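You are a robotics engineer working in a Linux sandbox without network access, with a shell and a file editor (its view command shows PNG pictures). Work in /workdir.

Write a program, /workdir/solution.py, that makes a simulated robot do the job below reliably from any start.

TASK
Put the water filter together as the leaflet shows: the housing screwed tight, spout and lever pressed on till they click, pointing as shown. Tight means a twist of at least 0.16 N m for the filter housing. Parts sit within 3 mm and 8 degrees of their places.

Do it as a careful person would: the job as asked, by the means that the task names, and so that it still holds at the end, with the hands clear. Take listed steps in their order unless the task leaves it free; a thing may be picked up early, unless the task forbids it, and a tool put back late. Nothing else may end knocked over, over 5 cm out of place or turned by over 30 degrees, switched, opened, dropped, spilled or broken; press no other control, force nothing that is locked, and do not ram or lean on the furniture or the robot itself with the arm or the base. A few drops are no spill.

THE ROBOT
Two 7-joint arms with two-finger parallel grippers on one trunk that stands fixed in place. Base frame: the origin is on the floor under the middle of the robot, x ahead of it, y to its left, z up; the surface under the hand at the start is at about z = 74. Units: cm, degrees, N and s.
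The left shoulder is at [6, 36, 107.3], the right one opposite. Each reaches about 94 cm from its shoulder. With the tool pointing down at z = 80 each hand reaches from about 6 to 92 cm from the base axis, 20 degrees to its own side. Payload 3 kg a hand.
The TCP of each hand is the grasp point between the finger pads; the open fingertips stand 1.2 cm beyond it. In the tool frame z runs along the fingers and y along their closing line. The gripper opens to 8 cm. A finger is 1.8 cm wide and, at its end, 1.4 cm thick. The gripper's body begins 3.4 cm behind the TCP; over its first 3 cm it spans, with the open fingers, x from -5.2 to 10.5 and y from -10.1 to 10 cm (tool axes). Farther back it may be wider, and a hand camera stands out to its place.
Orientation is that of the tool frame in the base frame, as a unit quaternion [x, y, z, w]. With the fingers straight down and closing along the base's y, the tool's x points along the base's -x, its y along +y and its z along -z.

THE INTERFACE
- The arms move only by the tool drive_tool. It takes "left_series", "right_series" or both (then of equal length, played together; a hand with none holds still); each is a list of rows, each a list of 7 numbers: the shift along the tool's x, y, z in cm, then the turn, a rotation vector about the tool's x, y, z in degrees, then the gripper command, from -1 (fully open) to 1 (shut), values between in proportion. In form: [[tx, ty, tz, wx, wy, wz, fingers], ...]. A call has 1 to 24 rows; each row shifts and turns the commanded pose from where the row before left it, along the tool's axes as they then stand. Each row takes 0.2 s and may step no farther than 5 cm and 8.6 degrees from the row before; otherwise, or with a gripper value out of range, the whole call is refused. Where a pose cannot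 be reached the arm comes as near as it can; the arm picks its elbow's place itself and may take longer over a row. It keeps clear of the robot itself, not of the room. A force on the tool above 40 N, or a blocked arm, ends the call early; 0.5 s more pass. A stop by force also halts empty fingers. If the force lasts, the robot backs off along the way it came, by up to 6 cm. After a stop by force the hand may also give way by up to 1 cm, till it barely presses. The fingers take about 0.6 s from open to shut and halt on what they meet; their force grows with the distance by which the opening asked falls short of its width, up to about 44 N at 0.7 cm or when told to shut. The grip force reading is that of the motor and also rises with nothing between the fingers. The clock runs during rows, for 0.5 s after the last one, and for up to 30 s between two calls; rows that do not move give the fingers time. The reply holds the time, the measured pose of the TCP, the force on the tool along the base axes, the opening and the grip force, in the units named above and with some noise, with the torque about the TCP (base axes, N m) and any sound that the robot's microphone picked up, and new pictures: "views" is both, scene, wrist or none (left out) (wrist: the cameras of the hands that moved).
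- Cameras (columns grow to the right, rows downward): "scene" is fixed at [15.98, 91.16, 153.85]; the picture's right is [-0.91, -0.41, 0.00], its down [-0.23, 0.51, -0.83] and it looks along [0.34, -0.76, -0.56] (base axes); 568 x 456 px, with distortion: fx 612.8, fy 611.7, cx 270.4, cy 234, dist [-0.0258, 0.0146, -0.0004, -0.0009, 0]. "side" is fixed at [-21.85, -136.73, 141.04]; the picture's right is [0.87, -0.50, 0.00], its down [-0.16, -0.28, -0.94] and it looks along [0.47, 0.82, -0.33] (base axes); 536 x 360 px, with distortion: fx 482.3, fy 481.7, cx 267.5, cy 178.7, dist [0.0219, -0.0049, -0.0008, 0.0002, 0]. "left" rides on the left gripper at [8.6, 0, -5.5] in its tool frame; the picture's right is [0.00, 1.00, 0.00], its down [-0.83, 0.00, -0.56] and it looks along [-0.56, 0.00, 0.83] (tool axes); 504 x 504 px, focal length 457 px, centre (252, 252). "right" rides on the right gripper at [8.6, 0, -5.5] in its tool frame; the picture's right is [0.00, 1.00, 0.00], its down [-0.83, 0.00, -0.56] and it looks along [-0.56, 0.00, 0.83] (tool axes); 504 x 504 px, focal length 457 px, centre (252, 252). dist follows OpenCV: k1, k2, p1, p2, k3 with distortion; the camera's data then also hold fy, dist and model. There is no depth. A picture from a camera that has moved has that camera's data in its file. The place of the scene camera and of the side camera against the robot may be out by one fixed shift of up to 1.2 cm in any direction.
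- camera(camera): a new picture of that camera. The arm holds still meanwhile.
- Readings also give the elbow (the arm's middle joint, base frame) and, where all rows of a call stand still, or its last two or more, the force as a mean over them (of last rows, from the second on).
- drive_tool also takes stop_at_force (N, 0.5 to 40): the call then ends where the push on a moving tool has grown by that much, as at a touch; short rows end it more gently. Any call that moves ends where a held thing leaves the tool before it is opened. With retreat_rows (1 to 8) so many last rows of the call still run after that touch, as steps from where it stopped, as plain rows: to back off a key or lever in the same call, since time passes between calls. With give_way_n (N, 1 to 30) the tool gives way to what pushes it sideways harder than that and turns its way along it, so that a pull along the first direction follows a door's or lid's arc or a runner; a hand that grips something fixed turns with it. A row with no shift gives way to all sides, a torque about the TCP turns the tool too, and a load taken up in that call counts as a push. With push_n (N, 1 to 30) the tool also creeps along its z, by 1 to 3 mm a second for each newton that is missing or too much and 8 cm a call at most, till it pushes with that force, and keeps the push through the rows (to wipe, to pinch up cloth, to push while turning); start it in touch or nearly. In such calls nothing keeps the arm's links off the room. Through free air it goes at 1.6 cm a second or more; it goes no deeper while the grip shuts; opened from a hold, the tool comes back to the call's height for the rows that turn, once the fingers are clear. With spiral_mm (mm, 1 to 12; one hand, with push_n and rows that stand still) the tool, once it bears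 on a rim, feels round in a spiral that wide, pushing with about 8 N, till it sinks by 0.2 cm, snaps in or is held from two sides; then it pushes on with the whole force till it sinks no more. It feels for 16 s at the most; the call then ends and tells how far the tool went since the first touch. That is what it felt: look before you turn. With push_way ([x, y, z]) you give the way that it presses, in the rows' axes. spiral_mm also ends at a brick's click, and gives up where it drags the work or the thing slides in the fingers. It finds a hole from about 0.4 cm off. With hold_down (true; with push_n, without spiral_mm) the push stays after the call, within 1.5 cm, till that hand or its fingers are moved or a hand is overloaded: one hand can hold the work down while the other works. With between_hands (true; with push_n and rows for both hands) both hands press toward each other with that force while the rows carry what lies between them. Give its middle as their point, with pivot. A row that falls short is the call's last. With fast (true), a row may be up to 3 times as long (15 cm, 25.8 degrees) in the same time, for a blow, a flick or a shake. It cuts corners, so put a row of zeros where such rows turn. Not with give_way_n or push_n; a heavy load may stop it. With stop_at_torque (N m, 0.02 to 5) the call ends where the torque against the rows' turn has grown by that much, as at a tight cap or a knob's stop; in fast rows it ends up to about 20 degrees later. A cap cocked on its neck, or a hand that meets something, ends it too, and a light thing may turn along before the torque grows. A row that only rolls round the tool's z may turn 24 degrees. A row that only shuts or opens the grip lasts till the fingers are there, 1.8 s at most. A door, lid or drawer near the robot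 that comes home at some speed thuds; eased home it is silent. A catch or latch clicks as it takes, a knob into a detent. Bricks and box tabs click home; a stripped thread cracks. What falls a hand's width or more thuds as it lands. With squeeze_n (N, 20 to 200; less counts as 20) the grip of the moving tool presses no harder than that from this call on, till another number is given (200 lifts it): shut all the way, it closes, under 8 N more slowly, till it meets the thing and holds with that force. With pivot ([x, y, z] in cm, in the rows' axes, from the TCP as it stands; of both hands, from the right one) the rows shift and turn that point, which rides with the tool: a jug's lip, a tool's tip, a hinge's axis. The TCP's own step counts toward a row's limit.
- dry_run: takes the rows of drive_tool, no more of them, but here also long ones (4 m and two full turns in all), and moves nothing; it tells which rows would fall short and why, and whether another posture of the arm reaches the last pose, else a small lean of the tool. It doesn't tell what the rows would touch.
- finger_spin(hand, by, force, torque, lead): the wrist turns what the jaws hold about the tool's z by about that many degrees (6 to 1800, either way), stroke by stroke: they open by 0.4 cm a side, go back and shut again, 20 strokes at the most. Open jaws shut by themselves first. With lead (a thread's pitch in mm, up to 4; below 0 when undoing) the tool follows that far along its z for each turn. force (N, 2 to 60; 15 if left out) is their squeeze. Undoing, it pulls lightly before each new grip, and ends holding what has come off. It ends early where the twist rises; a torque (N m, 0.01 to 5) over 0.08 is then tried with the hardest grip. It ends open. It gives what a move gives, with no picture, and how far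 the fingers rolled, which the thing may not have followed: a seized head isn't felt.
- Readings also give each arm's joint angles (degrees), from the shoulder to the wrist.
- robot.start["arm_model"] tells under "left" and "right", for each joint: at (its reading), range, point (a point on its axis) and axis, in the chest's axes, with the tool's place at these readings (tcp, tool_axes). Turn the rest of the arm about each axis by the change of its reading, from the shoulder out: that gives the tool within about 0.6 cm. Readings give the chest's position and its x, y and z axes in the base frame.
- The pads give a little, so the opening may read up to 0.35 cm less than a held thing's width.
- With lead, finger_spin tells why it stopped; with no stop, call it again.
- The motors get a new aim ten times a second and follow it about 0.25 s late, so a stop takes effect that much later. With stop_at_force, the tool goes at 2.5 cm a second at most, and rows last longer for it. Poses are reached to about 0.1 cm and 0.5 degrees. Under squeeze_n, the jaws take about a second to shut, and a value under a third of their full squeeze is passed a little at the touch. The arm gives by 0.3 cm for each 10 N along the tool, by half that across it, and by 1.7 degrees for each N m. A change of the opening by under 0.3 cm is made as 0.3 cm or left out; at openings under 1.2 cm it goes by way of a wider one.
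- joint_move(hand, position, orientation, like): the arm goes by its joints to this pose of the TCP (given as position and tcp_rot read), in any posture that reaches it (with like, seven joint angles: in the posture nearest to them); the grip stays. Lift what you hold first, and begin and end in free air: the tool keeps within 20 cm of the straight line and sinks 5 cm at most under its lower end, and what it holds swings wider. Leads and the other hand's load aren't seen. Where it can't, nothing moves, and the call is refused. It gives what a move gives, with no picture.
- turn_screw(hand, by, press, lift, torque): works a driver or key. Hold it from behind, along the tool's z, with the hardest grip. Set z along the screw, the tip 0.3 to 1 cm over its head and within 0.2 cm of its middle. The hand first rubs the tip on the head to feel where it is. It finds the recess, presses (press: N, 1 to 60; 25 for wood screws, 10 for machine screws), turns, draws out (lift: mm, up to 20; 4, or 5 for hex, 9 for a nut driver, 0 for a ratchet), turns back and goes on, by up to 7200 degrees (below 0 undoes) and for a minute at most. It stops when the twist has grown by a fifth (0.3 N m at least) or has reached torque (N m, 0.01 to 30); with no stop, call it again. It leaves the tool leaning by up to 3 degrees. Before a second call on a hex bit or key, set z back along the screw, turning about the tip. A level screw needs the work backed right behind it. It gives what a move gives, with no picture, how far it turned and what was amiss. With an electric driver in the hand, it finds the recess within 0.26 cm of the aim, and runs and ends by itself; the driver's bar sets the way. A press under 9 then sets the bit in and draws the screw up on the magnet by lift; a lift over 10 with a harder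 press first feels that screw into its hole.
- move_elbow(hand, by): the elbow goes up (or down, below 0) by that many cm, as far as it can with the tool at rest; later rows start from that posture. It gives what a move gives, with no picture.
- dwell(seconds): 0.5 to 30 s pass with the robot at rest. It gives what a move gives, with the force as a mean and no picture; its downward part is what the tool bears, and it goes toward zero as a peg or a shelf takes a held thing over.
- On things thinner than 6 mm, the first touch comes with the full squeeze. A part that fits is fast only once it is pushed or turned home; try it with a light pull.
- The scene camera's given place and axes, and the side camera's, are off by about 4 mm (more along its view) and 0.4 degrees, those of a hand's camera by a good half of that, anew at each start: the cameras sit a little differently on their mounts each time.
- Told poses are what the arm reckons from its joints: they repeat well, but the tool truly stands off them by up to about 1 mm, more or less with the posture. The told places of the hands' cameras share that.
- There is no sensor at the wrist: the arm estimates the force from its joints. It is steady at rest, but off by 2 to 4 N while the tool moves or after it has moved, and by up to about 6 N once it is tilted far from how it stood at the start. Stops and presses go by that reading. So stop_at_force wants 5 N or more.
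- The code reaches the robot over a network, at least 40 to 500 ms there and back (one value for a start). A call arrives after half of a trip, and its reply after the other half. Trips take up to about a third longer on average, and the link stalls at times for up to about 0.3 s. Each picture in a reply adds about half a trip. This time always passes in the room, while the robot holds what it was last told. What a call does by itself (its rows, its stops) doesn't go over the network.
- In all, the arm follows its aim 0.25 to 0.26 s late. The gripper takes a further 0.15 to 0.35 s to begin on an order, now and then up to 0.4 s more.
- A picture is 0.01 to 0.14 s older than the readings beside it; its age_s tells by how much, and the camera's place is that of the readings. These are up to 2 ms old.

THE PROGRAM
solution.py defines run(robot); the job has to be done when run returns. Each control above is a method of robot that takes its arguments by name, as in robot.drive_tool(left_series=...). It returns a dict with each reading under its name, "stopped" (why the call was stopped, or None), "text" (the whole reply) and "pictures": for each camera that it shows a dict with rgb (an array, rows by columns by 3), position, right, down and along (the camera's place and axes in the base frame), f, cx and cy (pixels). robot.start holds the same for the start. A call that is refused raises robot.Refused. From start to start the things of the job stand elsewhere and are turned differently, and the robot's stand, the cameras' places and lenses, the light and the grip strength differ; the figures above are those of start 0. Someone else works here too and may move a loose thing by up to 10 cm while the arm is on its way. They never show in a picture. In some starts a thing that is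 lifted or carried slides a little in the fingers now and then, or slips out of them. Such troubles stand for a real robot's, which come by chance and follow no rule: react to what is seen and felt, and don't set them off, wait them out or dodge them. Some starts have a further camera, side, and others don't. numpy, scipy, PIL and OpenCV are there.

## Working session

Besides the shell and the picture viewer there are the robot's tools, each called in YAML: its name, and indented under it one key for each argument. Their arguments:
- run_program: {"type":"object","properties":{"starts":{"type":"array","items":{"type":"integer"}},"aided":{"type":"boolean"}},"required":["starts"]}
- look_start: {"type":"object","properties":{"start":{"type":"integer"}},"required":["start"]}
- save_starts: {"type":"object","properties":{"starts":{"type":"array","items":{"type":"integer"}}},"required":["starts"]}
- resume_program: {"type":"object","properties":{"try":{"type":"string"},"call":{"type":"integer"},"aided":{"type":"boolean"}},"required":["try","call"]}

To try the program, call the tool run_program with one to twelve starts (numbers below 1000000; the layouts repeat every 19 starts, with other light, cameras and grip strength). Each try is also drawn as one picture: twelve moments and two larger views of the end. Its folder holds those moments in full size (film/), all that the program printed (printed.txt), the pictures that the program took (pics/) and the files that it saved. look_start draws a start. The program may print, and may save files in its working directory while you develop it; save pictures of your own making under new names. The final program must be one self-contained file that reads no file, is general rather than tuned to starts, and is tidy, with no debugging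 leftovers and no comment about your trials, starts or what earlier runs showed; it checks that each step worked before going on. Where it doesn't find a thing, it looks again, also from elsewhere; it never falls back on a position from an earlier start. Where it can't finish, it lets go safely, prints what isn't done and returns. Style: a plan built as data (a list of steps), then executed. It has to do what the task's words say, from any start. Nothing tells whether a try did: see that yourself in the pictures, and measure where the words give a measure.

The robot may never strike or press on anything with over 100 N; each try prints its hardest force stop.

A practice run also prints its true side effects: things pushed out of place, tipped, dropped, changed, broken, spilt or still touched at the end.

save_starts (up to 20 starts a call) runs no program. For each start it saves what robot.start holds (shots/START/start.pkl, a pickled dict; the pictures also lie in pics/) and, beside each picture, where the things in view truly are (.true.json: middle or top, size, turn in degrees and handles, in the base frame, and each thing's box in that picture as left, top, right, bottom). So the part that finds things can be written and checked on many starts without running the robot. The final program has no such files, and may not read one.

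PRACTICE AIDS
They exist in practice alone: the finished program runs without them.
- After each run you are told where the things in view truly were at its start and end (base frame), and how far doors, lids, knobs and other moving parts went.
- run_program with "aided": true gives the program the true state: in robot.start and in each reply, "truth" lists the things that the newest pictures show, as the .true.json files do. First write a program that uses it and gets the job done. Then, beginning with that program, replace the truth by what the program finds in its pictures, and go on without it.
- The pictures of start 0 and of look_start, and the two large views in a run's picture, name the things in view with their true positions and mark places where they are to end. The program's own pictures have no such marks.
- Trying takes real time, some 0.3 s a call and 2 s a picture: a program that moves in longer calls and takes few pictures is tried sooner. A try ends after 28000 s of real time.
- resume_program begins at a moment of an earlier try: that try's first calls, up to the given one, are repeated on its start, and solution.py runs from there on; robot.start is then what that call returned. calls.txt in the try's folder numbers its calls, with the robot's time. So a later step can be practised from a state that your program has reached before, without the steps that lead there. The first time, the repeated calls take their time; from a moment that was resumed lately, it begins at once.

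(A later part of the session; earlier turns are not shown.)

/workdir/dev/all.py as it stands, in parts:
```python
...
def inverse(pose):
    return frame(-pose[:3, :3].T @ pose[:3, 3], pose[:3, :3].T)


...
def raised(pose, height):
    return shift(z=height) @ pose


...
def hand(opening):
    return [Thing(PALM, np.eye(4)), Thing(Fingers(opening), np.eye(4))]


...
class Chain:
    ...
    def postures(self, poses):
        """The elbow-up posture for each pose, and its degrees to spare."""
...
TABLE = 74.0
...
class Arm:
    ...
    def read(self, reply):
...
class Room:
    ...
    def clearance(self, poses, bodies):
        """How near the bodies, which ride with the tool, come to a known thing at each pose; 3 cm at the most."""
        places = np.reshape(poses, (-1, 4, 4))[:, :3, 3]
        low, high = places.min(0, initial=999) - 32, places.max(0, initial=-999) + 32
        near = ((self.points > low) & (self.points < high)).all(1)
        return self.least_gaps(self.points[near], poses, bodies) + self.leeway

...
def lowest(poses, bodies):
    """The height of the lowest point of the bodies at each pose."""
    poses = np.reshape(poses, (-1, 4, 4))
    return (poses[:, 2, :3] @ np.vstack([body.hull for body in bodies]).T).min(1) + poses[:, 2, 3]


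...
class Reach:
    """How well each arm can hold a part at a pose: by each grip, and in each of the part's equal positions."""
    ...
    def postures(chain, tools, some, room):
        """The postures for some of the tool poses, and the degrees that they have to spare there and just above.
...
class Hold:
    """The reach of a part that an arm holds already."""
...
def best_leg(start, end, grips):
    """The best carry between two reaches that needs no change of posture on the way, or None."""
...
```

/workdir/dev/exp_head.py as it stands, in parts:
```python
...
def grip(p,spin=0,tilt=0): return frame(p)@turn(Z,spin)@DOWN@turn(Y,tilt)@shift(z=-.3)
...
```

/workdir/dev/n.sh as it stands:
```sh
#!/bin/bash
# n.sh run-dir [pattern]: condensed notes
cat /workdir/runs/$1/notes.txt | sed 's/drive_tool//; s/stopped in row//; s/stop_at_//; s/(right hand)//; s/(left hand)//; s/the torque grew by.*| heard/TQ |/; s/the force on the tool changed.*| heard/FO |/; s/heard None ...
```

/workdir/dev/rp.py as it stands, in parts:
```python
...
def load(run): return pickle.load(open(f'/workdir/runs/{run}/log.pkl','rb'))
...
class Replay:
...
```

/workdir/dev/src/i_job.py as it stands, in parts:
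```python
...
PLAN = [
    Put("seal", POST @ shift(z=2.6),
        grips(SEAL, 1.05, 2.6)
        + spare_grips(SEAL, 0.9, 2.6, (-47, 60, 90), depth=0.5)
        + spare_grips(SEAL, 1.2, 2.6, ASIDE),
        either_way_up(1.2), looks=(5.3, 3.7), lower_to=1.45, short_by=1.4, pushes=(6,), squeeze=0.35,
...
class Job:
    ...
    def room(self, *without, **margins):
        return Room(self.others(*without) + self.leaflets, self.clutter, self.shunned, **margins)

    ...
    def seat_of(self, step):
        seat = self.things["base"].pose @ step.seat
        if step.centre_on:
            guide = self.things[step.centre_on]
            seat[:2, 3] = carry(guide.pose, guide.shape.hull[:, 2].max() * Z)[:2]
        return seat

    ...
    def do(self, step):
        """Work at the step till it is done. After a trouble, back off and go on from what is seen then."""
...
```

```bash
cd /workdir/dev; sed -n 268,360p src/i_job.py; cat src/g_arm.py
```

```text
        if path is None:
            self.swing(arm, goal)
        else:
            arm.follow(path)

    def stops(self, step, here):
        """Poses in which a part can be let go on its way: the most upright first, then those near and clear."""
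        kind, leaning = KINDS[step.part], lean(here.pose)
        tips = [tip for tip in kind.tips if tip is UPRIGHT
                or (abs(lean(tip) - leaning) < 30 if kind.round else tip[2, :3] @ here.pose[2, :3] > 0.5)]
        tips = sorted(tips + [tip for tip in step.topples if lean(tip) < leaning - 20], key=lean)
        in_socket = range(-120, 141, 20) if step.part == "spout" else ()
        stops = [self.things["base"].pose @ IN_SOCKET @ turn(Z, yaw) for yaw in in_socket]
        inland = cv2.distanceTransform(self.top.astype(np.uint8), cv2.DIST_L2, 3) * CELL > 8
        spots = GROUND[::8, ::8][inland[::8, ::8]]
        hemmed_in = np.maximum(14 - level_gaps(spots, self.clutter), 0)
        spots = spots[np.argsort(np.linalg.norm(spots - here.middle, axis=1) + 2 * hemmed_in)]
        free = level_gaps(spots, np.vstack([self.room(step.part).points, self.clutter]))
        for tip in tips:
            rest = resting(kind.shape, tip)[0]
            roomy = spots[free > np.abs(carry(rest, kind.shape.hull)[:, :2]).max() + 3.5]
            yaws = [0] if kind.round and tip is UPRIGHT else range(0, 360, 60)
            stops += [frame(spot) @ turn(Z, yaw) @ rest for spot in roomy[:48 // len(yaws)] for yaw in yaws]
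        return stops

    # -- taking a part

    def see_closely(self, name, view, pose):
        """The part in a close view, or None. One that had to be searched for may lie otherwise than it seemed."""
        kind, search, sought = KINDS[name], Search([view], self.others(name)), name in self.sought
        score, thing = search.judge(Thing(kind.shape, pose), np.array([0.3, 0.3, 0.02, 0.2, 0.2, 3.0]))
        if name == "lever":
            score, thing = search.judge_turn(thing, range(0, 360, 8))
        if not kind.round:
            score, thing = search.judge_turn(thing)
        if sought:
            score, thing = max([(score, thing), search.find(kind, around(thing.middle, 4))], key=first)
        if score < STILL_THERE - 0.15 * sought:
            return None
        return right_way_up(thing, view) if sought and name == "lever" else thing

    def take(self, step, leg):
        """Go to the part and look at it from close by. If it lies as planned for, grip it and lift it a little."""
        arm, name, grip = self.use(leg.arm), step.part, leg.grip
        self.swing(arm, raised(leg.start @ grip.tool, LOOK_FROM))
        arm.grip = grip
        arm.let_go()
        thing = self.see_closely(name, arm.look(), leg.start)
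        if thing is None:
            self.note_miss(name)
            raise Trouble(f"the {name} is not where it was")
        thing = Thing(thing.shape, min(thing.pose @ step.equals, key=functools.partial(angle, leg.start)))
        self.note(name, thing)
        if angle(thing.pose, leg.start) > 15 or distance(thing.pose, leg.start) > 2:
            return
        self.unsure.add(name)
        tool = thing.pose @ grip.tool
        tool = raised(tool, max(TABLE + 0.12 - lowest(tool, hand(arm.width))[0], 0))
        arm.line(raised(tool, LOOK_FROM - 2.5))
        if arm.feel_to(tool, 8, 0.25) > (0.3 if grip.for_seating else 0.55):
            raise Trouble(f"the hand met something on its way to the {name}")
        arm.close_on(name, step.squeeze)
        self.unsure.remove(name)
        del self.things[name]
        load = Thing(rubber_seal(arm.width + 0.04) if name == "seal" else thing.shape, inverse(arm.aim) @ thing.pose)
        arm.load = load.moved(shift(y=-carry(load.pose, carry(grip.tool, PAD_MIDDLE * Z))[1]))
        if name == "spout" and lean(thing.pose) < 10:
            self.draw_out(step, arm)
        else:
            arm.line(raised(arm.aim, LIFT), stride=0.75)
            self.see_load(arm, arm.look())

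    def draw_out(self, step, arm):
        """Set the spout upright in its hole, so that it does not jam, and see that the stand stays behind."""
        peg = carry(arm.held.pose, 0.7 * Z)
        upright = frame(peg - 0.7 * Z) @ turn(Z, heading(arm.held.pose)) @ inverse(arm.load.pose)
        arm.follow(between(arm.aim, upright, swing=1.0) + between(upright, raised(upright, LIFT), stride=0.4))
        view = arm.look()
        self.see_load(arm, view)
        if "stand" not in self.unsure and distance(self.things["stand"].pose, upright) < 4:
            search = Search([view], self.others("stand") + [arm.held])
            stays, comes = [search.judge(self.things["stand"].moved(shift(z=z))) for z in (0, LIFT)]
            if comes[0] > stays[0]:
                arm.feel_to(upright, 6)
                self.release(step, arm, arm.held.pose)
                raise Trouble("the stand came up with the spout")
            self.note("stand", stays[1])

    def see_load(self, arm, view):
        """Find how the part sits in the fingers now: as before, or slid or swung in them."""
        hinge, search = arm.aim @ shift(z=PAD_MIDDLE), Search([view], self.others())
        score, kept = search.judge(arm.held, np.array([0.06, 0.02, 0.01, 0.5, 0.7, 1.5]), hinge)
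        loose = np.array([0.25, 0.03, 0.3, 0.6, 5.0, 2.0])


# ---------------------------------------------------------------- one arm


class Trouble(Exception):
    """Something did not go as it should. The step may be tried again."""


class Blocked(Trouble):
    """An arm did not get where it should."""


class Dropped(Trouble):
    """What the hand held has left it."""


class Arm:
    """One arm with its gripper and camera.

    `aim` is where the tool is taken to be, `load` what it holds (in the tool frame) and `grip` how it took that.
    """

    def __init__(self, robot, side):
        start = robot.start
        chest = frame(start["chest position"], np.array(start["chest axes"]).T)
        self.robot, self.side, self.chain = robot, side, Chain(start["arm_model"][side], chest)
        self.park = shift(38, 52 if side == "left" else -52, TABLE + 34) @ DOWN
        self.mount, self.mount_support = CAMERA, 0.7
        self.opening, self.load, self.grip, self.clicked = 8.0, None, None, False
        self.read(start)
        self.aim = self.pose

    def read(self, reply):
        def reading(name):
            return np.array(reply[f"{self.side}_{name}"], float)

        self.pose = frame(reading("position"), Rotation.from_quat(reading("tcp_rot")).as_matrix())
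        self.joints, self.width = reading("joint angles"), float(reading("width"))
        self.clicked |= any(sound in str(reply.get("heard")) for sound in ("snap", "click"))
        stopped = reply.get("stopped")
        if self.load and (self.width < self.opening + 0.05 or "left the tool" in str(stopped)):
            self.aim = self.pose
            raise Dropped(f"a part slipped out of the {self.side} hand")
        return stopped

    def order(self, control, **arguments):
        """Make a call that moves the arm. Gives the reason if it was refused or stopped early."""
        try:
            return self.read(control(**arguments))
        except self.robot.Refused as refusal:
            return str(refusal)

    @property
    def held(self):
        return self.load.moved(self.aim)

    @property
    def bodies(self):
        return hand(self.width) + [self.load] * bool(self.load)

    @property
    def slide_room(self):
        """How far the load may slide down between the fingers and still be held."""
        return float(np.clip(self.held.hull[:, 2].max() - self.aim[2, 3], 0, 2.5))

    def play(self, path, **options):
        """Go through the poses. Gives the reason if the robot stopped early."""
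        for begin in range(0, len(path), 24):
            rows = []
            for pose in path[begin:begin + 24]:
                step = (inverse(self.aim) @ pose)[:3, 3]
                rows.append(np.r_[step, rotation_between(self.aim, pose), 1 - self.opening / 4].tolist())
                self.aim = pose
            stopped = self.order(self.robot.drive_tool, **{f"{self.side}_series": rows}, **options)
            if stopped or "push_n" in options:
                self.aim = self.pose
            if stopped:
                return stopped
        return None

    def follow(self, path):
        """Go through the poses in free air."""
        stopped = self.play(path)
        if stopped or distance(self.pose, self.aim) > 1.5 or angle(self.pose, self.aim) > 4:
            self.aim = self.pose
            raise Blocked(f"the {self.side} arm fell short: {stopped or 'out of reach'}")

    def line(self, goal, stride=4.0):
        self.follow(between(self.aim, goal, stride=stride))

    def feel_to(self, goal, force, last_stride=0.2):
        """Go straight to the goal, slowly at the end, and stop at a touch. Gives the centimetres still to go."""
        path = between(self.aim, goal, stride=last_stride, swing=2.0)
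        quick = max(len(path) - int(1.2 / last_stride), 0)
        self.play(path[:quick][::-2][::-1] + path[quick:], stop_at_force=force)
        if distance(self.aim, self.pose) > 0.25:
            self.ease_off()
        return distance(self.pose, goal)

    def feel_for_hole(self):
        """From a touch on a rim, circle with a light push downward till the load sinks in."""
        self.play([self.aim] * 3, push_n=8, spiral_mm=3, push_way=(-self.aim[2, :3]).tolist())

    def roll(self, degrees, stride, wait=0, **options):
        """Turn about the tool's z, after some rows at rest."""
        turns = [self.aim @ turn(Z, part) for part in spread(0, degrees, stride)[1:]]
        return self.play([self.aim] * wait + turns, **options)

    def roll_room(self, way):
        """Degrees that the wrist can still roll about the tool's z, forward (1) or back (-1)."""
        rising = way * self.chain.axes[6] @ self.chain.tool[:3, 2] > 0
        return self.chain.high[6] - self.joints[6] if rising else self.joints[6] - self.chain.low[6]

    def ease_off(self):
        """Take back the part of a push that is still bent into the arm."""
        self.play([at_level(self.aim, max(self.aim[2, 3], self.pose[2, 3]))])

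    def jaws(self, opening):
        self.opening = float(np.clip(opening, 0, 8))
        self.play([self.aim])

    def close_on(self, name, squeeze=9.0):
        """Shut the jaws by `squeeze` beyond the width of the grip, and check that they meet the part."""
        self.jaws(self.grip.width - squeeze)
        if not max(self.grip.width - 0.45, self.opening + 0.06) < self.width < self.grip.width + 0.25:
            raise Trouble(f"the fingers closed to {self.width:.1f} cm, not on the {name}")

    def let_go(self):
        self.load = None
        self.jaws(self.grip.opening)

    def reaches(self, goal):
        return self.chain.postures([goal])[1][0] > 4

    def jump(self, goal, joints):
        """Go by the joints, into the given posture."""
        stopped = self.order(self.robot.joint_move, hand=self.side, position=goal[:3, 3].tolist(), like=joints.tolist(),
                             orientation=Rotation.from_matrix(goal[:3, :3]).as_quat().tolist())
        self.aim = self.pose
        if stopped:
            raise Blocked(f"the {self.side} arm fell short: {stopped}")

    def look(self):
        """Take a picture. The finger pads in it tell how the camera really sits on its mount."""
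        picture = self.robot.camera(camera=self.side)["pictures"][self.side]
        axes = Rotation.from_matrix(np.array([picture[name] for name in ("right", "down", "along")]).T)
        self.aim = frame(picture["position"], axes.as_matrix()) @ inverse(CAMERA)
        fingers = Thing(Fingers(self.width), np.eye(4))
        if not self.load and self.mount_support < 0.86:
            doubt = np.array([0.17, 0.17, 0.3, 0.03, 0.03, 0.15])
            seen, support = fit(fingers, [View(picture, CAMERA, [])], [], doubt, CAMERA, solid=False)
            if support > self.mount_support:
                self.mount, self.mount_support = inverse(seen.pose) @ CAMERA, support
        return View(picture, self.aim @ self.mount, [fingers.moved(self.aim)])
```

```bash
cd /workdir/dev; ./n.sh 051_start143 . 170 | awk '/TAKE lever/{f=1} f' | head -70; cat rp.py; cat q1.py
```

```text
201  364.3 TAKE lever right tilt 15 worth 4.3
207  376.9   note lever [44.59  4.5  74.88] h119.6 l0.1 ERR [-0.01 -0.   -0.02] Y 120.0 tilt 0 sup 0.53 score 1.26
212  384.7   load lever [44.71  4.58 76.86] h119.6 l0.8 ERR [ 0.11  0.08 -0.24] Y 120.0 tilt 0 sup 1.54 w 2.38 inhand [-0.51  0.01  1.85]
212  384.7 SET_DOWN
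214  388.5   load lever [43.74  5.3  76.82] h120.1 l0.3 ERR [ 0.04  0.1  -0.28] Y 120.0 tilt 1 sup 1.54 w 2.38 inhand [-0.5   0.01  1.85]
216  393.2    *  {'force': 5} |  12 : FO  z 75.71 F [-0.7, 1.0, 1.1] T [-0.02, -0.08, 0.0] w 2.38 j7 4.5 base [60.9, 3.7] 140.0 lever [14.3 10.7  0.9] y-20 t1
216  393.2   note lever [43.73  5.36 74.9 ] h120.0 l0.0 ERR [ 0.03  0.16 -2.2 ] Y 120.0 tilt 1 sup 0.20 score 0.78
218  396.0   SET at lean 0 base [60.9, 3.7] 140.0 lever [14.3 10.7  0.9] y-20 t0
218  396.0 LOOK_FOR
218  396.0 LOOK_NEAR
224  405.0   note base [61.01  3.76 76.9 ] h140.5 l0.0 ERR [ 0.11  0.06 -0.  ] Y 140.0 tilt 0 sup 0.66 score 1.55
224  405.0   note stand [38.65 -8.58 75.35] h-87.2 l0.0 ERR [ 0.15 -0.18  0.05] Y -88.0 tilt 0 sup 0.59 score 1.50
224  405.0   note lever [43.74  5.36 74.9 ] h119.9 l0.0 ERR [ 0.04 -0.04 -0.  ] Y 120.0 tilt 0 sup 0.77 score 1.51
224  405.0 TAKE lever right tilt 15 worth 4.4
229  414.2   note lever [43.68  5.35 74.89] h120.0 l0.1 ERR [-0.02 -0.05 -0.01] Y 120.0 tilt 0 sup 0.23 score 0.88
234  423.6   load lever [43.7   5.5  76.85] h120.1 l0.8 ERR [ 0.1  -0.   -0.25] Y 120.0 tilt 1 sup 1.53 w 2.38 inhand [-0.52  0.01  1.78]
234  423.6 SET_DOWN
236  427.7   load lever [43.73  5.34 76.9 ] h119.8 l0.3 ERR [ 0.03  0.04 -0.3 ] Y 120.0 tilt 1 sup 1.53 w 2.38 inhand [-0.52  0.01  1.78]
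238  432.1   note lever [43.73  5.36 74.9 ] h120.0 l0.0 ERR [ 0.03  0.06 -2.3 ] Y 120.0 tilt 1 sup 0.11 score 0.32
240  435.0   SET at lean 0 base [60.9, 3.7] 140.0 lever [14.2 10.7  0.9] y-20 t0
240  435.0 LOOK_FOR
240  435.0 LOOK_NEAR
246  443.8   note base [61.02  3.74 76.89] h140.8 l0.0 ERR [ 0.12  0.04 -0.01] Y 140.0 tilt 0 sup 0.65 score 1.57
246  443.8   note stand [38.66 -8.6  75.35] h-87.1 l0.0 ERR [ 0.16 -0.2   0.05] Y -88.0 tilt 0 sup 0.59 score 1.49
246  443.8   note lever [43.75  5.29 74.9 ] h120.1 l0.0 ERR [ 0.05 -0.01  0.  ] Y 120.0 tilt 0 sup 0.77 score 1.52
246  443.8 TAKE lever right tilt 15 worth 4.4
251  453.4   note lever [43.7   5.31 74.89] h120.2 l0.1 ERR [-0.    0.01 -0.01] Y 120.0 tilt 0 sup 0.22 score 0.81
256  463.1   load lever [43.79  5.35 76.93] h120.4 l0.8 ERR [ 0.09  0.05 -0.27] Y 120.0 tilt 0 sup 1.53 w 2.38 inhand [-0.49  0.    1.79]
256  463.1 SET_DOWN
258  468.4   load lever [43.69  5.37 76.9 ] h119.9 l0.1 ERR [ 0.09  0.07 -0.2 ] Y 120.0 tilt 1 sup 1.52 w 2.38 inhand [-0.49  0.    1.79]
260  472.7   note lever [43.73  5.36 74.9 ] h120.0 l0.0 ERR [ 0.13  0.06 -2.2 ] Y 120.0 tilt 1 sup 0.13 score 0.23
262  475.5   SET at lean 0 base [60.9, 3.7] 140.0 lever [14.3 10.7  0.9] y-20 t0
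262  475.5 LOOK_FOR
262  475.5 LOOK_NEAR
268  484.5   note base [61.01  3.75 76.89] h140.5 l0.1 ERR [ 0.11  0.05 -0.01] Y 140.0 tilt 0 sup 0.65 score 1.55
268  484.5   note stand [38.65 -8.59 75.35] h-87.1 l0.0 ERR [ 0.15 -0.19  0.05] Y -88.0 tilt 0 sup 0.59 score 1.50
268  484.5   note lever [43.74  5.35 74.9 ] h119.8 l0.0 ERR [ 0.04 -0.05 -0.  ] Y 120.0 tilt 0 sup 0.77 score 1.53
268  484.5 TAKE lever right tilt 15 worth 4.4
273  494.4   note lever [43.67  5.34 74.89] h119.7 l0.1 ERR [-0.03 -0.06 -0.01] Y 120.0 tilt 0 sup 0.25 score 0.84
278  503.4   load lever [43.81  5.38 76.81] h119.8 l0.8 ERR [ 0.11  0.08 -0.29] Y 120.0 tilt 0 sup 1.53 w 2.38 inhand [-0.51  0.01  1.82]
278  503.4 SET_DOWN
280  508.1   load lever [43.7   5.39 76.93] h119.9 l0.1 ERR [ 0.1   0.09 -0.27] Y 120.0 tilt 1 sup 1.53 w 2.38 inhand [-0.51  0.01  1.82]
282  512.3   note lever [43.73  5.36 74.9 ] h120.0 l0.0 ERR [ 0.13  0.06 -2.3 ] Y 120.0 tilt 1 sup 0.19 score 0.66
284  515.1   SET at lean 0 base [60.9, 3.7] 140.0 lever [14.3 10.7  0.9] y-20 t0
284  515.1 LOOK_FOR
284  515.1 LOOK_NEAR
290  524.2   note base [61.02  3.73 76.89] h140.7 l0.1 ERR [ 0.12  0.03 -0.01] Y 140.0 tilt 0 sup 0.66 score 1.57
290  524.2   note stand [38.65 -8.59 75.35] h-87.2 l0.0 ERR [ 0.15 -0.19  0.05] Y -88.0 tilt 0 sup 0.60 score 1.51
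290  524.2   note lever [43.74  5.33 74.9 ] h120.7 l0.0 ERR [ 0.04 -0.07 -0.  ] Y 120.0 tilt 0 sup 0.78 score 1.54
290  524.2 TAKE lever right tilt 15 worth 4.4
295  534.0   note lever [43.67  5.34 74.89] h120.6 l0.1 ERR [-0.03 -0.06 -0.01] Y 120.0 tilt 0 sup 0.24 score 0.82
300  542.6   load lever [43.74  5.43 76.86] h120.6 l0.9 ERR [ 0.04  0.03 -0.24] Y 121.0 tilt 0 sup 1.53 w 2.38 inhand [-0.52  0.01  1.85]
300  542.6 SET_DOWN
302  547.4   load lever [43.71  5.36 76.91] h119.8 l0.2 ERR [ 0.11  0.06 -0.29] Y 120.0 tilt 1 sup 1.54 w 2.38 inhand [-0.52  0.01  1.85]
304  551.8   note lever [43.73  5.36 74.9 ] h120.0 l0.0 ERR [ 0.13  0.06 -2.3 ] Y 120.0 tilt 1 sup 0.12 score 0.24
306  554.4   SET at lean 0 base [60.9, 3.7] 140.0 lever [14.3 10.7  0.9] y-20 t0
306  554.4 LOOK_FOR
306  554.4 LOOK_NEAR
312  563.4   note base [61.    3.75 76.89] h140.5 l0.1 ERR [ 0.1   0.05 -0.01] Y 140.0 tilt 0 sup 0.65 score 1.54
312  563.4   note stand [38.65 -8.59 75.35] h-86.8 l0.1 ERR [ 0.15 -0.19  0.05] Y -88.0 tilt 0 sup 0.60 score 1.51
312  563.4   note lever [43.81  5.32 74.9 ] h120.3 l0.0 ERR [ 0.11 -0.08 -0.  ] Y 120.0 tilt 0 sup 0.77 score 1.51
312  563.4 TAKE lever right tilt 15 worth 4.4
317  573.4   note lever [43.73  5.31 74.89] h120.3 l0.1 ERR [ 0.03 -0.09 -0.01] Y 120.0 tilt 0 sup 0.23 score 0.86
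322  582.9   load lever [43.82  5.43 76.81] h120.4 l0.4 ERR [ 0.02  0.03 -0.29] Y 121.0 tilt 0 sup 1.55 w 2.38 inhand [-0.53  0.01  1.8 ]
322  582.9 SET_DOWN
324  587.1   load lever [43.74  5.4  76.91] h120.4 l0.1 ERR [ 0.14  0.1  -0.29] Y 121.0 tilt 1 sup 1.52 w 2.38 inhand [-0.53  0.01  1.8 ]
326  591.4   note lever [43.73  5.36 74.9 ] h120.0 l0.0 ERR [ 0.13  0.06 -2.3 ] Y 121.0 tilt 1 sup 0.18 score 0.67
328  594.2   SET at lean 0 base [60.9, 3.7] 140.0 lever [14.2 10.7  0.9] y-20 t0
328  594.2 LOOK_FOR
328  594.2 LOOK_NEAR
# replay helpers: views(run) gives View objects for all camera calls
exec(open('/workdir/dev/lib.py').read())
def load(run): return pickle.load(open(f'/workdir/runs/{run}/log.pkl','rb'))
class Done(BaseException): pass
class Replay:
    class Refused(Exception): pass
    def __init__(s,L,upto=None): s.L=L;s.k=0;s.start=L[0][2];s.upto=upto or len(L)-1
    def __getattr__(s,name):
        def call(**kw):
            s.k+=1
            if s.k>s.upto or s.L[s.k][0]!=name: raise Done((s.k,name))
            if isinstance(s.L[s.k][2],str): raise s.Refused(s.L[s.k][2])
            return s.L[s.k][2]
        return call
def views(run):
    L=load(run);R=Replay(L);A={h:Arm(R,h) for h in('left','right')};out={}
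    for k,(n,kw,o) in enumerate(L):
        if isinstance(o,dict) and 'left_position' in o: last=o
        if n=='camera':
            a=A[kw['camera']];a.load=None;a.read(last);a.load=None if float(last[a.side+'_gripper_force'])<3 else 1;R.k=k-1;v=a.look();v.T={t.shape:t for t in trues([t for t in o.get('truth') or [] if 'centre' in t]).values()};v.tool=a.aim;v.o=last;v.h=a.side;v.w=a.width;out[k]=v
    return out
exec(open('/workdir/dev/rp.py').read())
L=load(sys.argv[1])
for k in range(int(sys.argv[2]),int(sys.argv[3])):
    n,kw,o=L[k]
    if isinstance(o,str): print(k,n,np.round(kw['position'],1),'dir',Rotation.from_quat(kw['orientation']).as_matrix()[:,2].round(2),np.round(kw['like']),o);continue
    if n=='camera': print(k,n);continue
    h='left' if 'left_series' in kw or kw.get('hand')=='left' else 'right';p=tcp(o,h)
    t=[l for l in o['text'].split('\n') if not l.startswith(('left_','right_','time','chest','truth'))]
    print(k,n,h,len(kw.get(h+'_series',[])),p[:3,3].round(1),'dir',p[:3,2].round(2),np.round(o[h+'_joint angles']),'elbow',np.round(o[h+'_elbow']),' '.join(t)[:230])
```

```bash
cd /workdir/dev; cat lib.py; cat build.sh; cat y1.py; sed -n 356,372p src/i_job.py; cat tail.py | head -120
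```

```text
import sys,glob,pickle,time,os
from PIL import Image
SRC=sorted(glob.glob('/workdir/dev/src/*.py'))
exec(compile(''.join(open(f).read() for f in SRC),'/workdir/dev/all.py','exec'))
open('/workdir/dev/all.py','w').write(''.join(open(f).read() for f in SRC))
np.set_printoptions(precision=3,suppress=True,linewidth=190)
def told(pic): return frame(pic['position'],Rotation.from_matrix(np.array([pic['right'],pic['down'],pic['along']]).T).as_matrix())
def tcp(st,h): return frame(st[h+'_position'],Rotation.from_quat(st[h+'_tcp_rot']).as_matrix())
def tile(ims,cols,out='/workdir/dev/m1.png'):
    h=max(i.shape[0] for i in ims);w=max(i.shape[1] for i in ims);M=np.zeros((h*((len(ims)+cols-1)//cols),w*cols,3),np.uint8)
    for k,i in enumerate(ims): M[(k//cols)*h:(k//cols)*h+i.shape[0],(k%cols)*w:(k%cols)*w+i.shape[1]]=i
    Image.fromarray(M).save(out)
def overlay(view,things,others=(),size=500,crop=True,solid=True,gamma=.8):
    P=[];C=[]
    for j,t in enumerate(things):
        p=carry(t.pose,t.shape.edges(carry(inverse(t.pose),view.eye))[0]);s=view.shows(view.project(p),0)
        for b in list(others)+view.in_front+list(things)*solid: s[s]=~b.hides(p[s],view.eye)
        P.append(view.project(p[s]));C+=[[(0,255,0),(255,0,255),(255,255,0),(0,255,255)][j%4]]*s.sum()
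    P=np.vstack(P);lo=np.zeros(2);n=504
    if crop and len(P):
        n=int(min(504,np.ptp(P,axis=0).max()+24));lo=np.clip(np.round((P.min(0)+P.max(0)-n)/2),0,504-n)
    x,y=lo.astype(int);k=size/n
    im=cv2.resize((255*(view.rgb[y:y+n,x:x+n]/255.)**gamma).astype(np.uint8),(size,size),interpolation=cv2.INTER_CUBIC if k>1 else cv2.INTER_AREA)
    for q,c in zip(P,C): cv2.circle(im,tuple(np.round(((q-lo+.5)*k-.5)*16).astype(int)),13,c,-1,cv2.LINE_AA,4)
    return np.ascontiguousarray(im[::-1,::-1])
NAMES={'rubber seal':SEAL,'carbon cartridge':CARTRIDGE,'pleated sleeve':SLEEVE,'cartridge stopper':STOPPER,'filter housing':HOUSING,'filter spout':SPOUT,'filter lever':LEVER,'water filter base':BASE,'spout stand':STAND}
CEN={'rubber seal':(0,0,.6),'carbon cartridge':(0,0,3.65),'pleated sleeve':(0,0,4.2),'cartridge stopper':(0,0,1.3),'filter housing':(0,0,6.5),'filter spout':(2.45,0,5.87),'filter lever':(0,-1.05,.9),'water filter base':(0,.9,2.9),'spout stand':(0,0,1.35)}
def trues(truth): return {t['name']:Thing(NAMES[t['name']],frame(t['centre'])@turn(Z,t['yaw'])@turn(Y,t['tilt'])@frame(-np.array(CEN[t['name']]))) for t in truth if t['name'] in NAMES}
def loadviews(*files):
    L=sum([pickle.load(open(f if '/' in f else f'/workdir/runs/{f}/log.pkl','rb')) for f in files],[]);best={'left':(0,CAMERA),'right':(0,CAMERA)};out=[]
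    for n,h,st,pic in L:
        if best[h][0]<.88:
            f,s=fit(Thing(Fingers(st[h+'_width']),np.eye(4)),[View(pic,CAMERA,[])],[],np.array([.17,.17,.3,.03,.03,.15]),CAMERA,solid=False)
            if s>max(.75,best[h][0]): best[h]=(s,inverse(f.pose)@CAMERA)
    for n,h,st,pic in L:
        tool=told(pic)@inverse(CAMERA);v=View(pic,tool@best[h][1],[Thing(Fingers(st[h+'_width']),tool)]);v.name,v.h,v.st,v.tool=n,h,st,tool;v.T=trues(st.get('truth') or []);out.append(v)
    return out
import json
def layout(s):
    T={}
    for k in(s%19,s%19+19):
        for f in glob.glob(f'/workdir/shots/{k}/pics/*.true.json'):
            j=json.load(open(f));j=j['things'] if isinstance(j,dict) else j
            T.update({x.shape:x for x in trues([t for t in j if 'centre' in t]).values()})
    return T
PAL={'table':(200,180,130),'pale':(255,255,255),'glass':(120,220,220),'blue':(0,0,255),'red':(255,0,0),'wood':(150,80,0),'dark':(70,0,90)}
def paintpic(v,op=None):
    im=np.zeros((504,504,3),np.uint8)
    for k,c in PAL.items(): im[v.paints&PAINTS[k]>0]=c
    if op is not None: im[~op]//=3
    return im[::-1,::-1]
#!/bin/bash
# build.sh [final] | build.sh "drop,parts" "only,parts"
cd /workdir/dev; if [ "$1" = final ]; then cat src/*.py > ../solution.py; else cat src/*.py tail.py > ../solution.py
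[ -n "$1" ] && echo "_DROP += '$1'.split(',')" >> ../solution.py
[ -n "$3" ] && echo "_TIP.update($3)" >> ../solution.py
[ -n "$2" ] && echo "PLAN[:] = [s for s in PLAN if s.part in '$2'.split(',')]" >> ../solution.py; fi
python -c "import ast;ast.parse(open('/workdir/solution.py').read())"; wc -l ../solution.py
exec(open('/workdir/dev/rp.py').read())
ims=[]
for r in sys.argv[1:]:
    L=load(r);R=Replay(L);J=Job(R)
    try: J.survey(STATIONS[0])
    except Done as e: print('done',e)
    im=np.zeros(GROUND.shape[:2]+(3,),np.uint8);im[J.top]=(90,70,40)
    im=cv2.resize(im,None,fx=2,fy=2,interpolation=cv2.INTER_NEAREST)
    px=lambda p:(int((p[1]+75)*4),int((p[0]-15)*4))
    for t in J.others()+J.leaflets:
        for p in t.skin[::3]: cv2.circle(im,px(p),1,(0,200,0),-1)
    for p in J.clutter: cv2.circle(im,px(p),2,{1.5:(255,0,0),3.5:(255,160,0),5.0:(255,255,255)}[round(p[2]-74,1)],-1)
    ims.append(im[::-1,::-1]);print(r,len(J.clutter))
tile(ims,2)
    def see_load(self, arm, view):
        """Find how the part sits in the fingers now: as before, or slid or swung in them."""
        hinge, search = arm.aim @ shift(z=PAD_MIDDLE), Search([view], self.others())
        score, kept = search.judge(arm.held, np.array([0.06, 0.02, 0.01, 0.5, 0.7, 1.5]), hinge)
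        loose = np.array([0.25, 0.03, 0.3, 0.6, 5.0, 2.0])
        guesses = [arm.held.moved(shift(z=-drop)) for drop in (0, 0.8, 1.6, 2.4, 3.2)]
        better, slid = max([search.judge(guess, loose, hinge) for guess in guesses], key=first)
        pinched = Thing(Fingers(arm.width), arm.aim).gap(slid.skin).min() < 0.2
        if pinched and better > max(score + (0.08 if distance(slid.pose, kept.pose) > 0.25 else 0.18), STILL_THERE):
            score, kept = better, slid
        arm.load = kept.moved(inverse(arm.aim))
        return score

    # -- putting it down

    def seat_of(self, step):
        seat = self.things["base"].pose @ step.seat


# ---- development logging
import pickle, time, traceback
np.set_printoptions(precision=2, suppress=True, linewidth=200)
_DROP=[]
_LOG, _NOTES, _ST = [], [], {'t': 0, 'truth': {}}
_CEN={'seal':('rubber seal',(0,0,.6)),'cartridge':('carbon cartridge',(0,0,3.65)),'sleeve':('pleated sleeve',(0,0,4.2)),'stopper':('cartridge stopper',(0,0,1.3)),'housing':('filter housing',(0,0,6.5)),'spout':('filter spout',(2.45,0,5.87)),'lever':('filter lever',(0,-1.05,.9)),'base':('water filter base',(0,.9,2.9)),'stand':('spout stand',(0,0,1.35))}
def _say(*a): _NOTES.append(f"{len(_LOG)-1:3d} {_ST['t']:6.1f} "+' '.join(str(x) for x in a))
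def _err(name, thing):
    t=_ST['truth'].get(_CEN[name][0]); c=carry(thing.pose,_CEN[name][1]); s=f"{name} {c} h{heading(thing.pose):.1f} l{lean(thing.pose):.1f}"
    return s+(f" ERR {c-t['centre']} true yaw {t['yaw']} tilt {t['tilt']}" if t else '')
def _inhand(o):
    j=_ST.get('job')
    if not j or 'left_position' not in o: return
    for h,a in j.arms.items():
        if a.load is None: _ST.pop(h,None); continue
        n=next((n for n,k in KINDS.items() if k.shape is a.load.shape),'seal'); t=[t for t in o.get('truth') or [] if t['name']==_CEN[n][0]]
        if not t: continue
        p=carry(inverse(frame(o[h+'_position'],Rotation.from_quat(o[h+'_tcp_rot']).as_matrix())),t[0]['centre'])
        p0=_ST.get(h,carry(a.load.pose,_CEN[n][1]))
        if np.linalg.norm(p-p0)>.25: _say('  SLID',n,p-p0,'tilt',t[0]['tilt'],'z',t[0]['centre'][2],'w',o[h+'_width']); p0=p
        _ST[h]=p0
def _moved(o):
    j=_ST.get('job'); last=_ST.setdefault('last',{})
    for t in o.get('truth') or []:
        if 'tilt' not in t or 'centre' not in t or t['name'].startswith('divider') or t['name']=='leaflet': continue
        p=last.get(t['name']); last[t['name']]=t
        if p is None: continue
        near=min([np.linalg.norm(np.subtract(o[h+'_position'],t['centre'])) for h in('left','right') if h+'_position' in o] or [0])
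        held=j and any(a.load is not None and _CEN[next((n for n,k in KINDS.items() if k.shape is a.load.shape),'seal')][0]==t['name'] for a in j.arms.values())
        d=np.subtract(t['centre'],p['centre'])
        if not held and (np.linalg.norm(d)>1.6 or abs(t['tilt']-p['tilt'])>10): _say('  MOVED',t['name'],d,'to',t['centre'],'tilt',t['tilt'],'dyaw',wrap(t['yaw']-p['yaw']),'hand',round(near))
    _ST['now']=last
def _state():
    n=_ST.get('now',{}); b=n.get('water filter base')
    if not b: return ''
    B=frame(b['centre'])@turn(Z,b['yaw'])@frame(-np.array(_CEN['base'][1]))
    return f"base {b['centre'][:2]} {b['yaw']} "+' '.join(f"{k} {carry(inverse(B),n[v[0]]['centre']).round(1)} y{wrap(n[v[0]]['yaw']-b['yaw']):.0f} t{n[v[0]]['tilt']}" for k,v in _CEN.items() if k==_ST.get('part') and v[0] in n)
class _Proxy:
    def __init__(s, robot): s._r = robot; s.start = robot.start; s.Refused = robot.Refused; _LOG.append(('start', {}, dict(robot.start)))
    def __getattr__(s, name):
        def call(**kw):
            if len(_LOG)>650: raise RuntimeError('watchdog')
            j=_ST.get('job');a=j and j.holder
            if a and _ST.get('part') in _DROP and name=='drive_tool' and len(kw)==1 and len(rows:=list(kw.values())[0])>=5 and np.abs(np.array(rows)[:,:3]).sum()>8:
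                _DROP.remove(_ST['part']);k=list(kw)[0];g=rows[0][6];z=a.pose[2,3];n=2
                wide=1-(a.grip.width+1.2)/4
                s._r.drive_tool(**{k:rows[:2]+[r[:6]+[wide] for r in rows[2:5]]});kw={k:[[0]*6+[g]]}
                o=dict(s._r.drive_tool(**kw));o['stopped']='the held thing left the tool';_LOG.append((name,kw,o));_say('FORCED DROP');_inhand(o);_moved(o);return o
            try: o = getattr(s._r, name)(**kw)
            except s.Refused as e: _LOG.append((name, kw, str(e))); _say('REFUSED',name,e); raise
            _LOG.append((name, kw, dict(o))); _ST['t']=o.get('time_s',_ST['t'])
            if name=='camera': _ST['truth']={t['name']:t for t in o.get('truth') or [] if 'centre' in t}
            _inhand(o); _moved(o)
            h='left' if 'left_series' in kw or kw.get('hand')=='left' else 'right'
            if o.get('stopped') or o.get('heard') or 'push_n' in kw: _say('   *',name,{k:v for k,v in kw.items() if 'series' not in k and k not in('position','like','orientation')},'|',str(o.get('stopped'))[:70],'| heard',o.get('heard'),'z',o[h+'_position'][2],'F',o[h+'_contact_force'],'T',o[h+'_wrist_torque'],'w',o[h+'_width'],'j7',o[h+'_joint angles'][6],_state())
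            return o
        return call
def _wrap(cls,name,after=None,before=None):
    f=getattr(cls,name)
    def g(*a,**k):
        if before: before(*a,**k)
        try: r=f(*a,**k)
        except Trouble as e:
            if not getattr(e,'said',0): _say('TROUBLE in',name,e); e.said=1
            raise
        if after: after(r,*a,**k)
        return r
    setattr(cls,name,g)
_fit=fit
def fit(*a,**k):
    r=_fit(*a,**k); _ST['sup']=r[1]; return r
_wrap(Search,'judge',lambda r,*a,**k:_ST.update(score=r[0]))
_wrap(Job,'note',lambda r,j,n,t:_say('  note',_err(n,t),f"sup {_ST.get('sup',0):.2f} score {_ST.get('score',0):.2f}"))
_wrap(Job,'see_load',lambda r,j,arm,*a:_say('  load',_err(next((n for n,k in KINDS.items() if k.shape is arm.load.shape),'seal'),arm.held),f"sup {r:.2f} w {arm.width} inhand {arm.load.pose[:3,3]}"))
_wrap(Job,'take',lambda r,j,s,leg:None,lambda j,s,leg:_say('TAKE',s.part,leg.arm.side,'tilt',round(lean(leg.grip.tool@DOWN)),'worth',round(leg.worth,1)))
for _n in 'survey look_for set_down seat tighten click see_on_base point_right rule_out_elsewhere put_away look_near'.split(): _wrap(Job,_n,None,lambda *a,_n=_n,**k:_say(_n.upper()))
_wrap(Job,'put');_wrap(Job,'tighten');_wrap(Job,'see_on_base',lambda r,*a:_say('  seen',r));_wrap(Job,'stroke',lambda r,j,*a:_say('  turned',round(j.turned),r));_wrap(Job,'do',None,lambda j,s:_ST.update(job=j,part=s.part))
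_TIP={}
_EXTRA=dict(seal=spare_grips(SEAL,.9,2.6,(45,40,-30),depth=.5),lever=along_lever(1.25,(45,40,-30))+along_lever(.7,(135,130,-120),.2),stopper=spare_grips(STOPPER,1.17,4.8,(45,42,72,68,-58,-175,175),depth=.5))
_nl=Job.next_leg
def _next(j,step):
    if not _TIP.get(step.part): return _nl(j,step)
    here=j.holder.held if j.holder else j.things[step.part];A=list(j.arms.values());room=j.room(step.part)
    spots=np.unique(np.round([carry(s,here.shape.middle)[:2] for s in j.stops(step._replace(topples=()),Thing(here.shape,frame(here.middle)))[:48]]),axis=0);spots=spots[np.argsort(np.linalg.norm(spots-here.middle[:2],axis=1))][:8]
    if j.holder: G=[j.holder.grip._replace(tool=inverse(j.holder.load.pose))];st=Hold(j.holder)
    else:
        G=[g for g in step.grips if not g.for_seating]+_EXTRA.get(step.part,[]);G=best_few(G,Reach(A,here.pose,step.equals,G,room).by_grip()) or G[:1];st=Reach(A,here.pose,step.equals,G,room)
    L=[best_leg(st,Reach(A,frame([*p,TABLE+.6+_TIP[step.part][0][2,3]])@turn(Z,y)@resting(here.shape,_TIP[step.part][0])[0],step.equals,G,room),G) for p in spots for y in range(0,360,60)]
    L=[l for l in L if l];_say('TIPPING',len(L))
    if not L:
        if j.holder: _TIP[step.part]=[]
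        return _nl(j,step)
    return max(L,key=first)
Job.next_leg=_next
_wrap(Job,'set_down',lambda r,j,s,leg:(_say('  SET at lean',round(lean(leg.end)),_state()),_TIP.get(s.part) and _TIP[s.part].pop(0)))
_run = run
def run(robot):
    try: _run(_Proxy(robot))
    except Exception: print(traceback.format_exc()[-100:]); _say(traceback.format_exc())
    finally: pickle.dump(_LOG, open('log.pkl', 'wb')); open('notes.txt','w').write('\n'.join(_NOTES)+'\n')
```

```bash
cd /workdir/dev; cat > z1.py <<'E'
exec(open('/workdir/dev/rp.py').read())
run_=sys.argv[1];upto=int(sys.argv[2])
L=load(run_);R=Replay(L,upto);J=Job(R)
try:
    for st in PLAN: J.do(st)
except Done as e: print('done',e,st)
a=J.holder;print(a and a.side, a and a.joints)
step=st
pickle.dump((J.things,J.seated,J.top,J.leaflets,J.clutter,{h:(x.aim,x.joints,x.load,x.grip,x.width) for h,x in J.arms.items()}),open('/tmp/z1.pkl','wb'))
seat=raised(J.seat_of(step),step.let_go_at);room=J.room(step.part);A=list(J.arms.values())
for nm,G in(('planned',[a.grip]),('held',[a.grip._replace(tool=inverse(a.load.pose))])):
    r=Reach(A,seat,step.equals,G,room);tool=seat@G[0].tool
    print(nm,r.worth[a],r.joints[a].round(),'gap',[room.clearance([raised(tool,h)],hand(G[0].opening)) for h in(0,3,6)],'spare',a.chain.postures([tool])[1], 'low',lowest(tool,hand(8)[:1])-TABLE)
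    print(best_leg(Hold(a),r,G) is not None)
print(inverse(a.grip.tool),'\n',a.load.pose)
E
time python z1.py 051_start143 212
```

```text
done (213, 'drive_tool') press the lever on till it clicks
right [ 40.1  34.9   6.6 113.7  -5.6  46.7   3.1]
planned [[1.857]] [[[ 39.  57.   5.  71. -12.  67. -21.]]] gap [array([0.391]), array([0.4]), array([0.975])] spare [38.621] low [7.55]
True
held [[-inf]] [[[ 38.  56.   5.  72. -11.  65. -21.]]] gap [array([0.246]), array([0.236]), array([0.871])] spare [40.368] low [7.854]
False
[[-0.298  0.919  0.259 -0.349]
 [ 0.951  0.309  0.     0.   ]
 [-0.08   0.246 -0.966  1.604]
 [ 0.     0.     0.     1.   ]] 
 [[-0.295  0.923  0.245 -0.506]
 [ 0.952  0.305 -0.002  0.006]
 [-0.076  0.233 -0.97   1.854]
 [ 0.     0.     0.     1.   ]]
real	0m52.909s
user	1m6.192s
sys	0m0.763s
```

```bash
cd /workdir/dev; ./n.sh 051_start144 . 230 | awk '/TAKE lever/{f=1} f' | head -50; grep -h REFUSED /workdir/runs/04[4-9]*/notes.txt /workdir/runs/05*/notes.txt | cut -c1-200 | head -30; grep -l REFUSED /workdir/runs/0[3-5]*/notes.txt
```

```text
203  395.0 TAKE lever left tilt 20 worth 3.8
208  406.9   MOVED filter lever [-4.3 -8.3  0. ] to [27.1, -29.9, 74.9] tilt 0 dyaw 21.0 hand 12
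209  406.9 TROUBLE in take the lever is not where it was
211  410.9 LOOK_FOR
211  410.9 LOOK_NEAR
217  420.4   note base [51.66 -9.67 76.9 ] h6.1 l0.0 ERR [0.26 0.23 0.  ] Y 6.0 tilt 0 sup 0.64 score 1.53
217  420.4   note stand [ 48.02 -29.97  75.34] h-54.7 l0.0 sup 0.62 score 1.55
217  420.4   note lever [ 27.43 -29.73  74.89] h-133.5 l0.0 ERR [ 0.33  0.17 -0.01] Y -133.0 tilt 0 sup 0.42 score 0.95
217  420.4 TAKE lever left tilt 20 worth 3.4
219  425.9 REFUSED joint_move it found no way there; nothing moved
219  425.9 TROUBLE in take the left arm fell short: it found no way there; nothing moved
219  425.9 TAKE lever left tilt 20 worth 2.4
220  425.9 REFUSED joint_move it found no way there; nothing moved
220  425.9 TROUBLE in take the left arm fell short: it found no way there; nothing moved
220  425.9 TAKE lever left tilt 25 worth 1.1
221  425.9 REFUSED joint_move it found no way there; nothing moved
221  425.9 TROUBLE in take the left arm fell short: it found no way there; nothing moved
221  425.9 TAKE lever left tilt 25 worth 0.1
222  425.9 REFUSED joint_move it found no way there; nothing moved
222  425.9 TROUBLE in take the left arm fell short: it found no way there; nothing moved
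222  425.9 TAKE lever right tilt 30 worth 5.0
226  437.4   note lever [ 27.22 -29.88  74.89] h-133.3 l0.1 ERR [ 0.12  0.02 -0.01] Y -133.0 tilt 0 sup 0.18 score 0.75
230  448.1   SLID lever [ 0.33 -0.07  0.17] tilt 0 z 77.2 w 2.4
231  448.1   load lever [ 27.03 -29.91  76.92] h-132.4 l0.6 ERR [ 0.23  0.09 -0.28] Y -124.0 tilt 0 sup 1.28 w 2.4 inhand [-0.64  0.    1.73]
231  448.1 SET_DOWN
233  452.6   load lever [ 34.36 -30.54  76.95] h-119.2 l0.7 ERR [ 0.16  0.16 -0.25] Y -112.0 tilt 0 sup 1.31 w 2.4 inhand [-0.64  0.01  1.73]
235  457.7    *  {'force': 5} |  12 : FO  z 75.63 F [1.3, 1.9, -0.1] T [-0.32, 0.21, 0.07] w 2.4 j7 3.8 base [51.4, -9.9] 6.0 lever [-19.4 -18.    0.9] y-119 t1
235  457.7   note lever [ 34.33 -30.55  74.9 ] h-120.0 l0.0 ERR [ 0.13  0.15 -2.3 ] Y -112.0 tilt 0 sup 0.21 score 0.92
237  460.8   SET at lean 0 base [51.4, -9.9] 6.0 lever [-19.4 -18.    0.9] y-119 t0
237  460.8 LOOK_FOR
237  460.8 LOOK_NEAR
242  467.4   note base [51.69 -9.62 76.9 ] h6.4 l0.0 ERR [0.29 0.28 0.  ] Y 6.0 tilt 0 sup 0.67 score 1.55
242  467.4   note stand [ 48.03 -29.95  75.34] h-54.6 l0.0 sup 0.64 score 1.56
242  467.4   note lever [ 34.51 -30.33  74.9 ] h-124.8 l0.0 ERR [ 0.41  0.37 -0.  ] Y -113.0 tilt 0 sup 0.69 score 1.33
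242  467.4 TAKE lever left tilt 20 worth 3.4
247  478.5   note lever [ 34.17 -30.62  74.89] h-112.8 l0.0 ERR [ 0.07  0.08 -0.01] Y -113.0 tilt 0 sup 0.24 score 0.86
252  488.2   load lever [ 34.16 -30.63  77.05] h-112.1 l0.4 ERR [ 0.06  0.07 -0.05] Y -112.0 tilt 0 sup 1.30 w 2.4 inhand [-0.42 -0.    1.57]
252  488.2 SEAT
254  496.8   load lever [ 56.65 -13.6   82.02] h6.4 l0.1 ERR [0.05 0.1  0.02] Y 6.0 tilt 1 sup 1.37 w 2.4 inhand [-0.43 -0.01  1.57]
254  496.8   note base [51.47 -9.83 76.9 ] h6.2 l0.0 ERR [0.07 0.07 0.  ] Y 6.0 tilt 0 sup 0.42 score 0.70
257  500.8   load lever [ 56.41 -13.79  79.61] h6.4 l0.3 ERR [0.01 0.11 0.01] Y 6.0 tilt 1 sup 1.37 w 2.38 inhand [-0.42 -0.01  1.57]
257  500.8   note base [51.45 -9.82 76.9 ] h6.4 l0.0 ERR [0.05 0.08 0.  ] Y 6.0 tilt 0 sup 0.41 score 0.74
259  504.9    *  {'force': 6} |  9 : FO  z 79.48 F [0.0, -3.0, 0.9] T [0.37, 0.16, -0.04] w 2.38 j7 -23.9 base [51.4, -9.9] 6.0 lever [ 4.5 -3.7  4.8] y0 t0
262  510.1    *  {'push_n': 8, 'spiral_mm': 3} |  3 : it sank and bears again, or is held from |  z 78.85 F [0.0, -2.6, 1.7] T [0.34, 0.28, 0.09] w 2.38 j7 -24.1 base [51.4, -9.9] 6.0 lever [ 4.6 -3.6  4.1] y0 t1
262  510.1 POINT_RIGHT
262  510.1   note lever [ 56.42 -13.85  78.35] h6.4 l0.0 ERR [ 0.02  0.05 -1.25] Y 6.0 tilt 1 sup 0.41 score 0.74
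265  513.3 SEE_ON_BASE
265  513.3   note base [51.48 -9.81 76.9 ] h6.4 l0.0 ERR [0.08 0.09 0.  ] Y 6.0 tilt 0 sup 0.42 score 0.74
265  513.3   note lever [ 56.47 -13.82  78.13] h5.7 l0.2 ERR [0.07 0.08 0.03] Y 6.0 tilt 0 sup 0.49 score 1.16
265  513.3   seen True
219  425.9 REFUSED joint_move it found no way there; nothing moved
220  425.9 REFUSED joint_move it found no way there; nothing moved
221  425.9 REFUSED joint_move it found no way there; nothing moved
222  425.9 REFUSED joint_move it found no way there; nothing moved
/workdir/runs/032_start69/notes.txt
/workdir/runs/033_start82/notes.txt
/workdir/runs/035_start88/notes.txt
/workdir/runs/038_start104/notes.txt
/workdir/runs/051_start144/notes.txt
```

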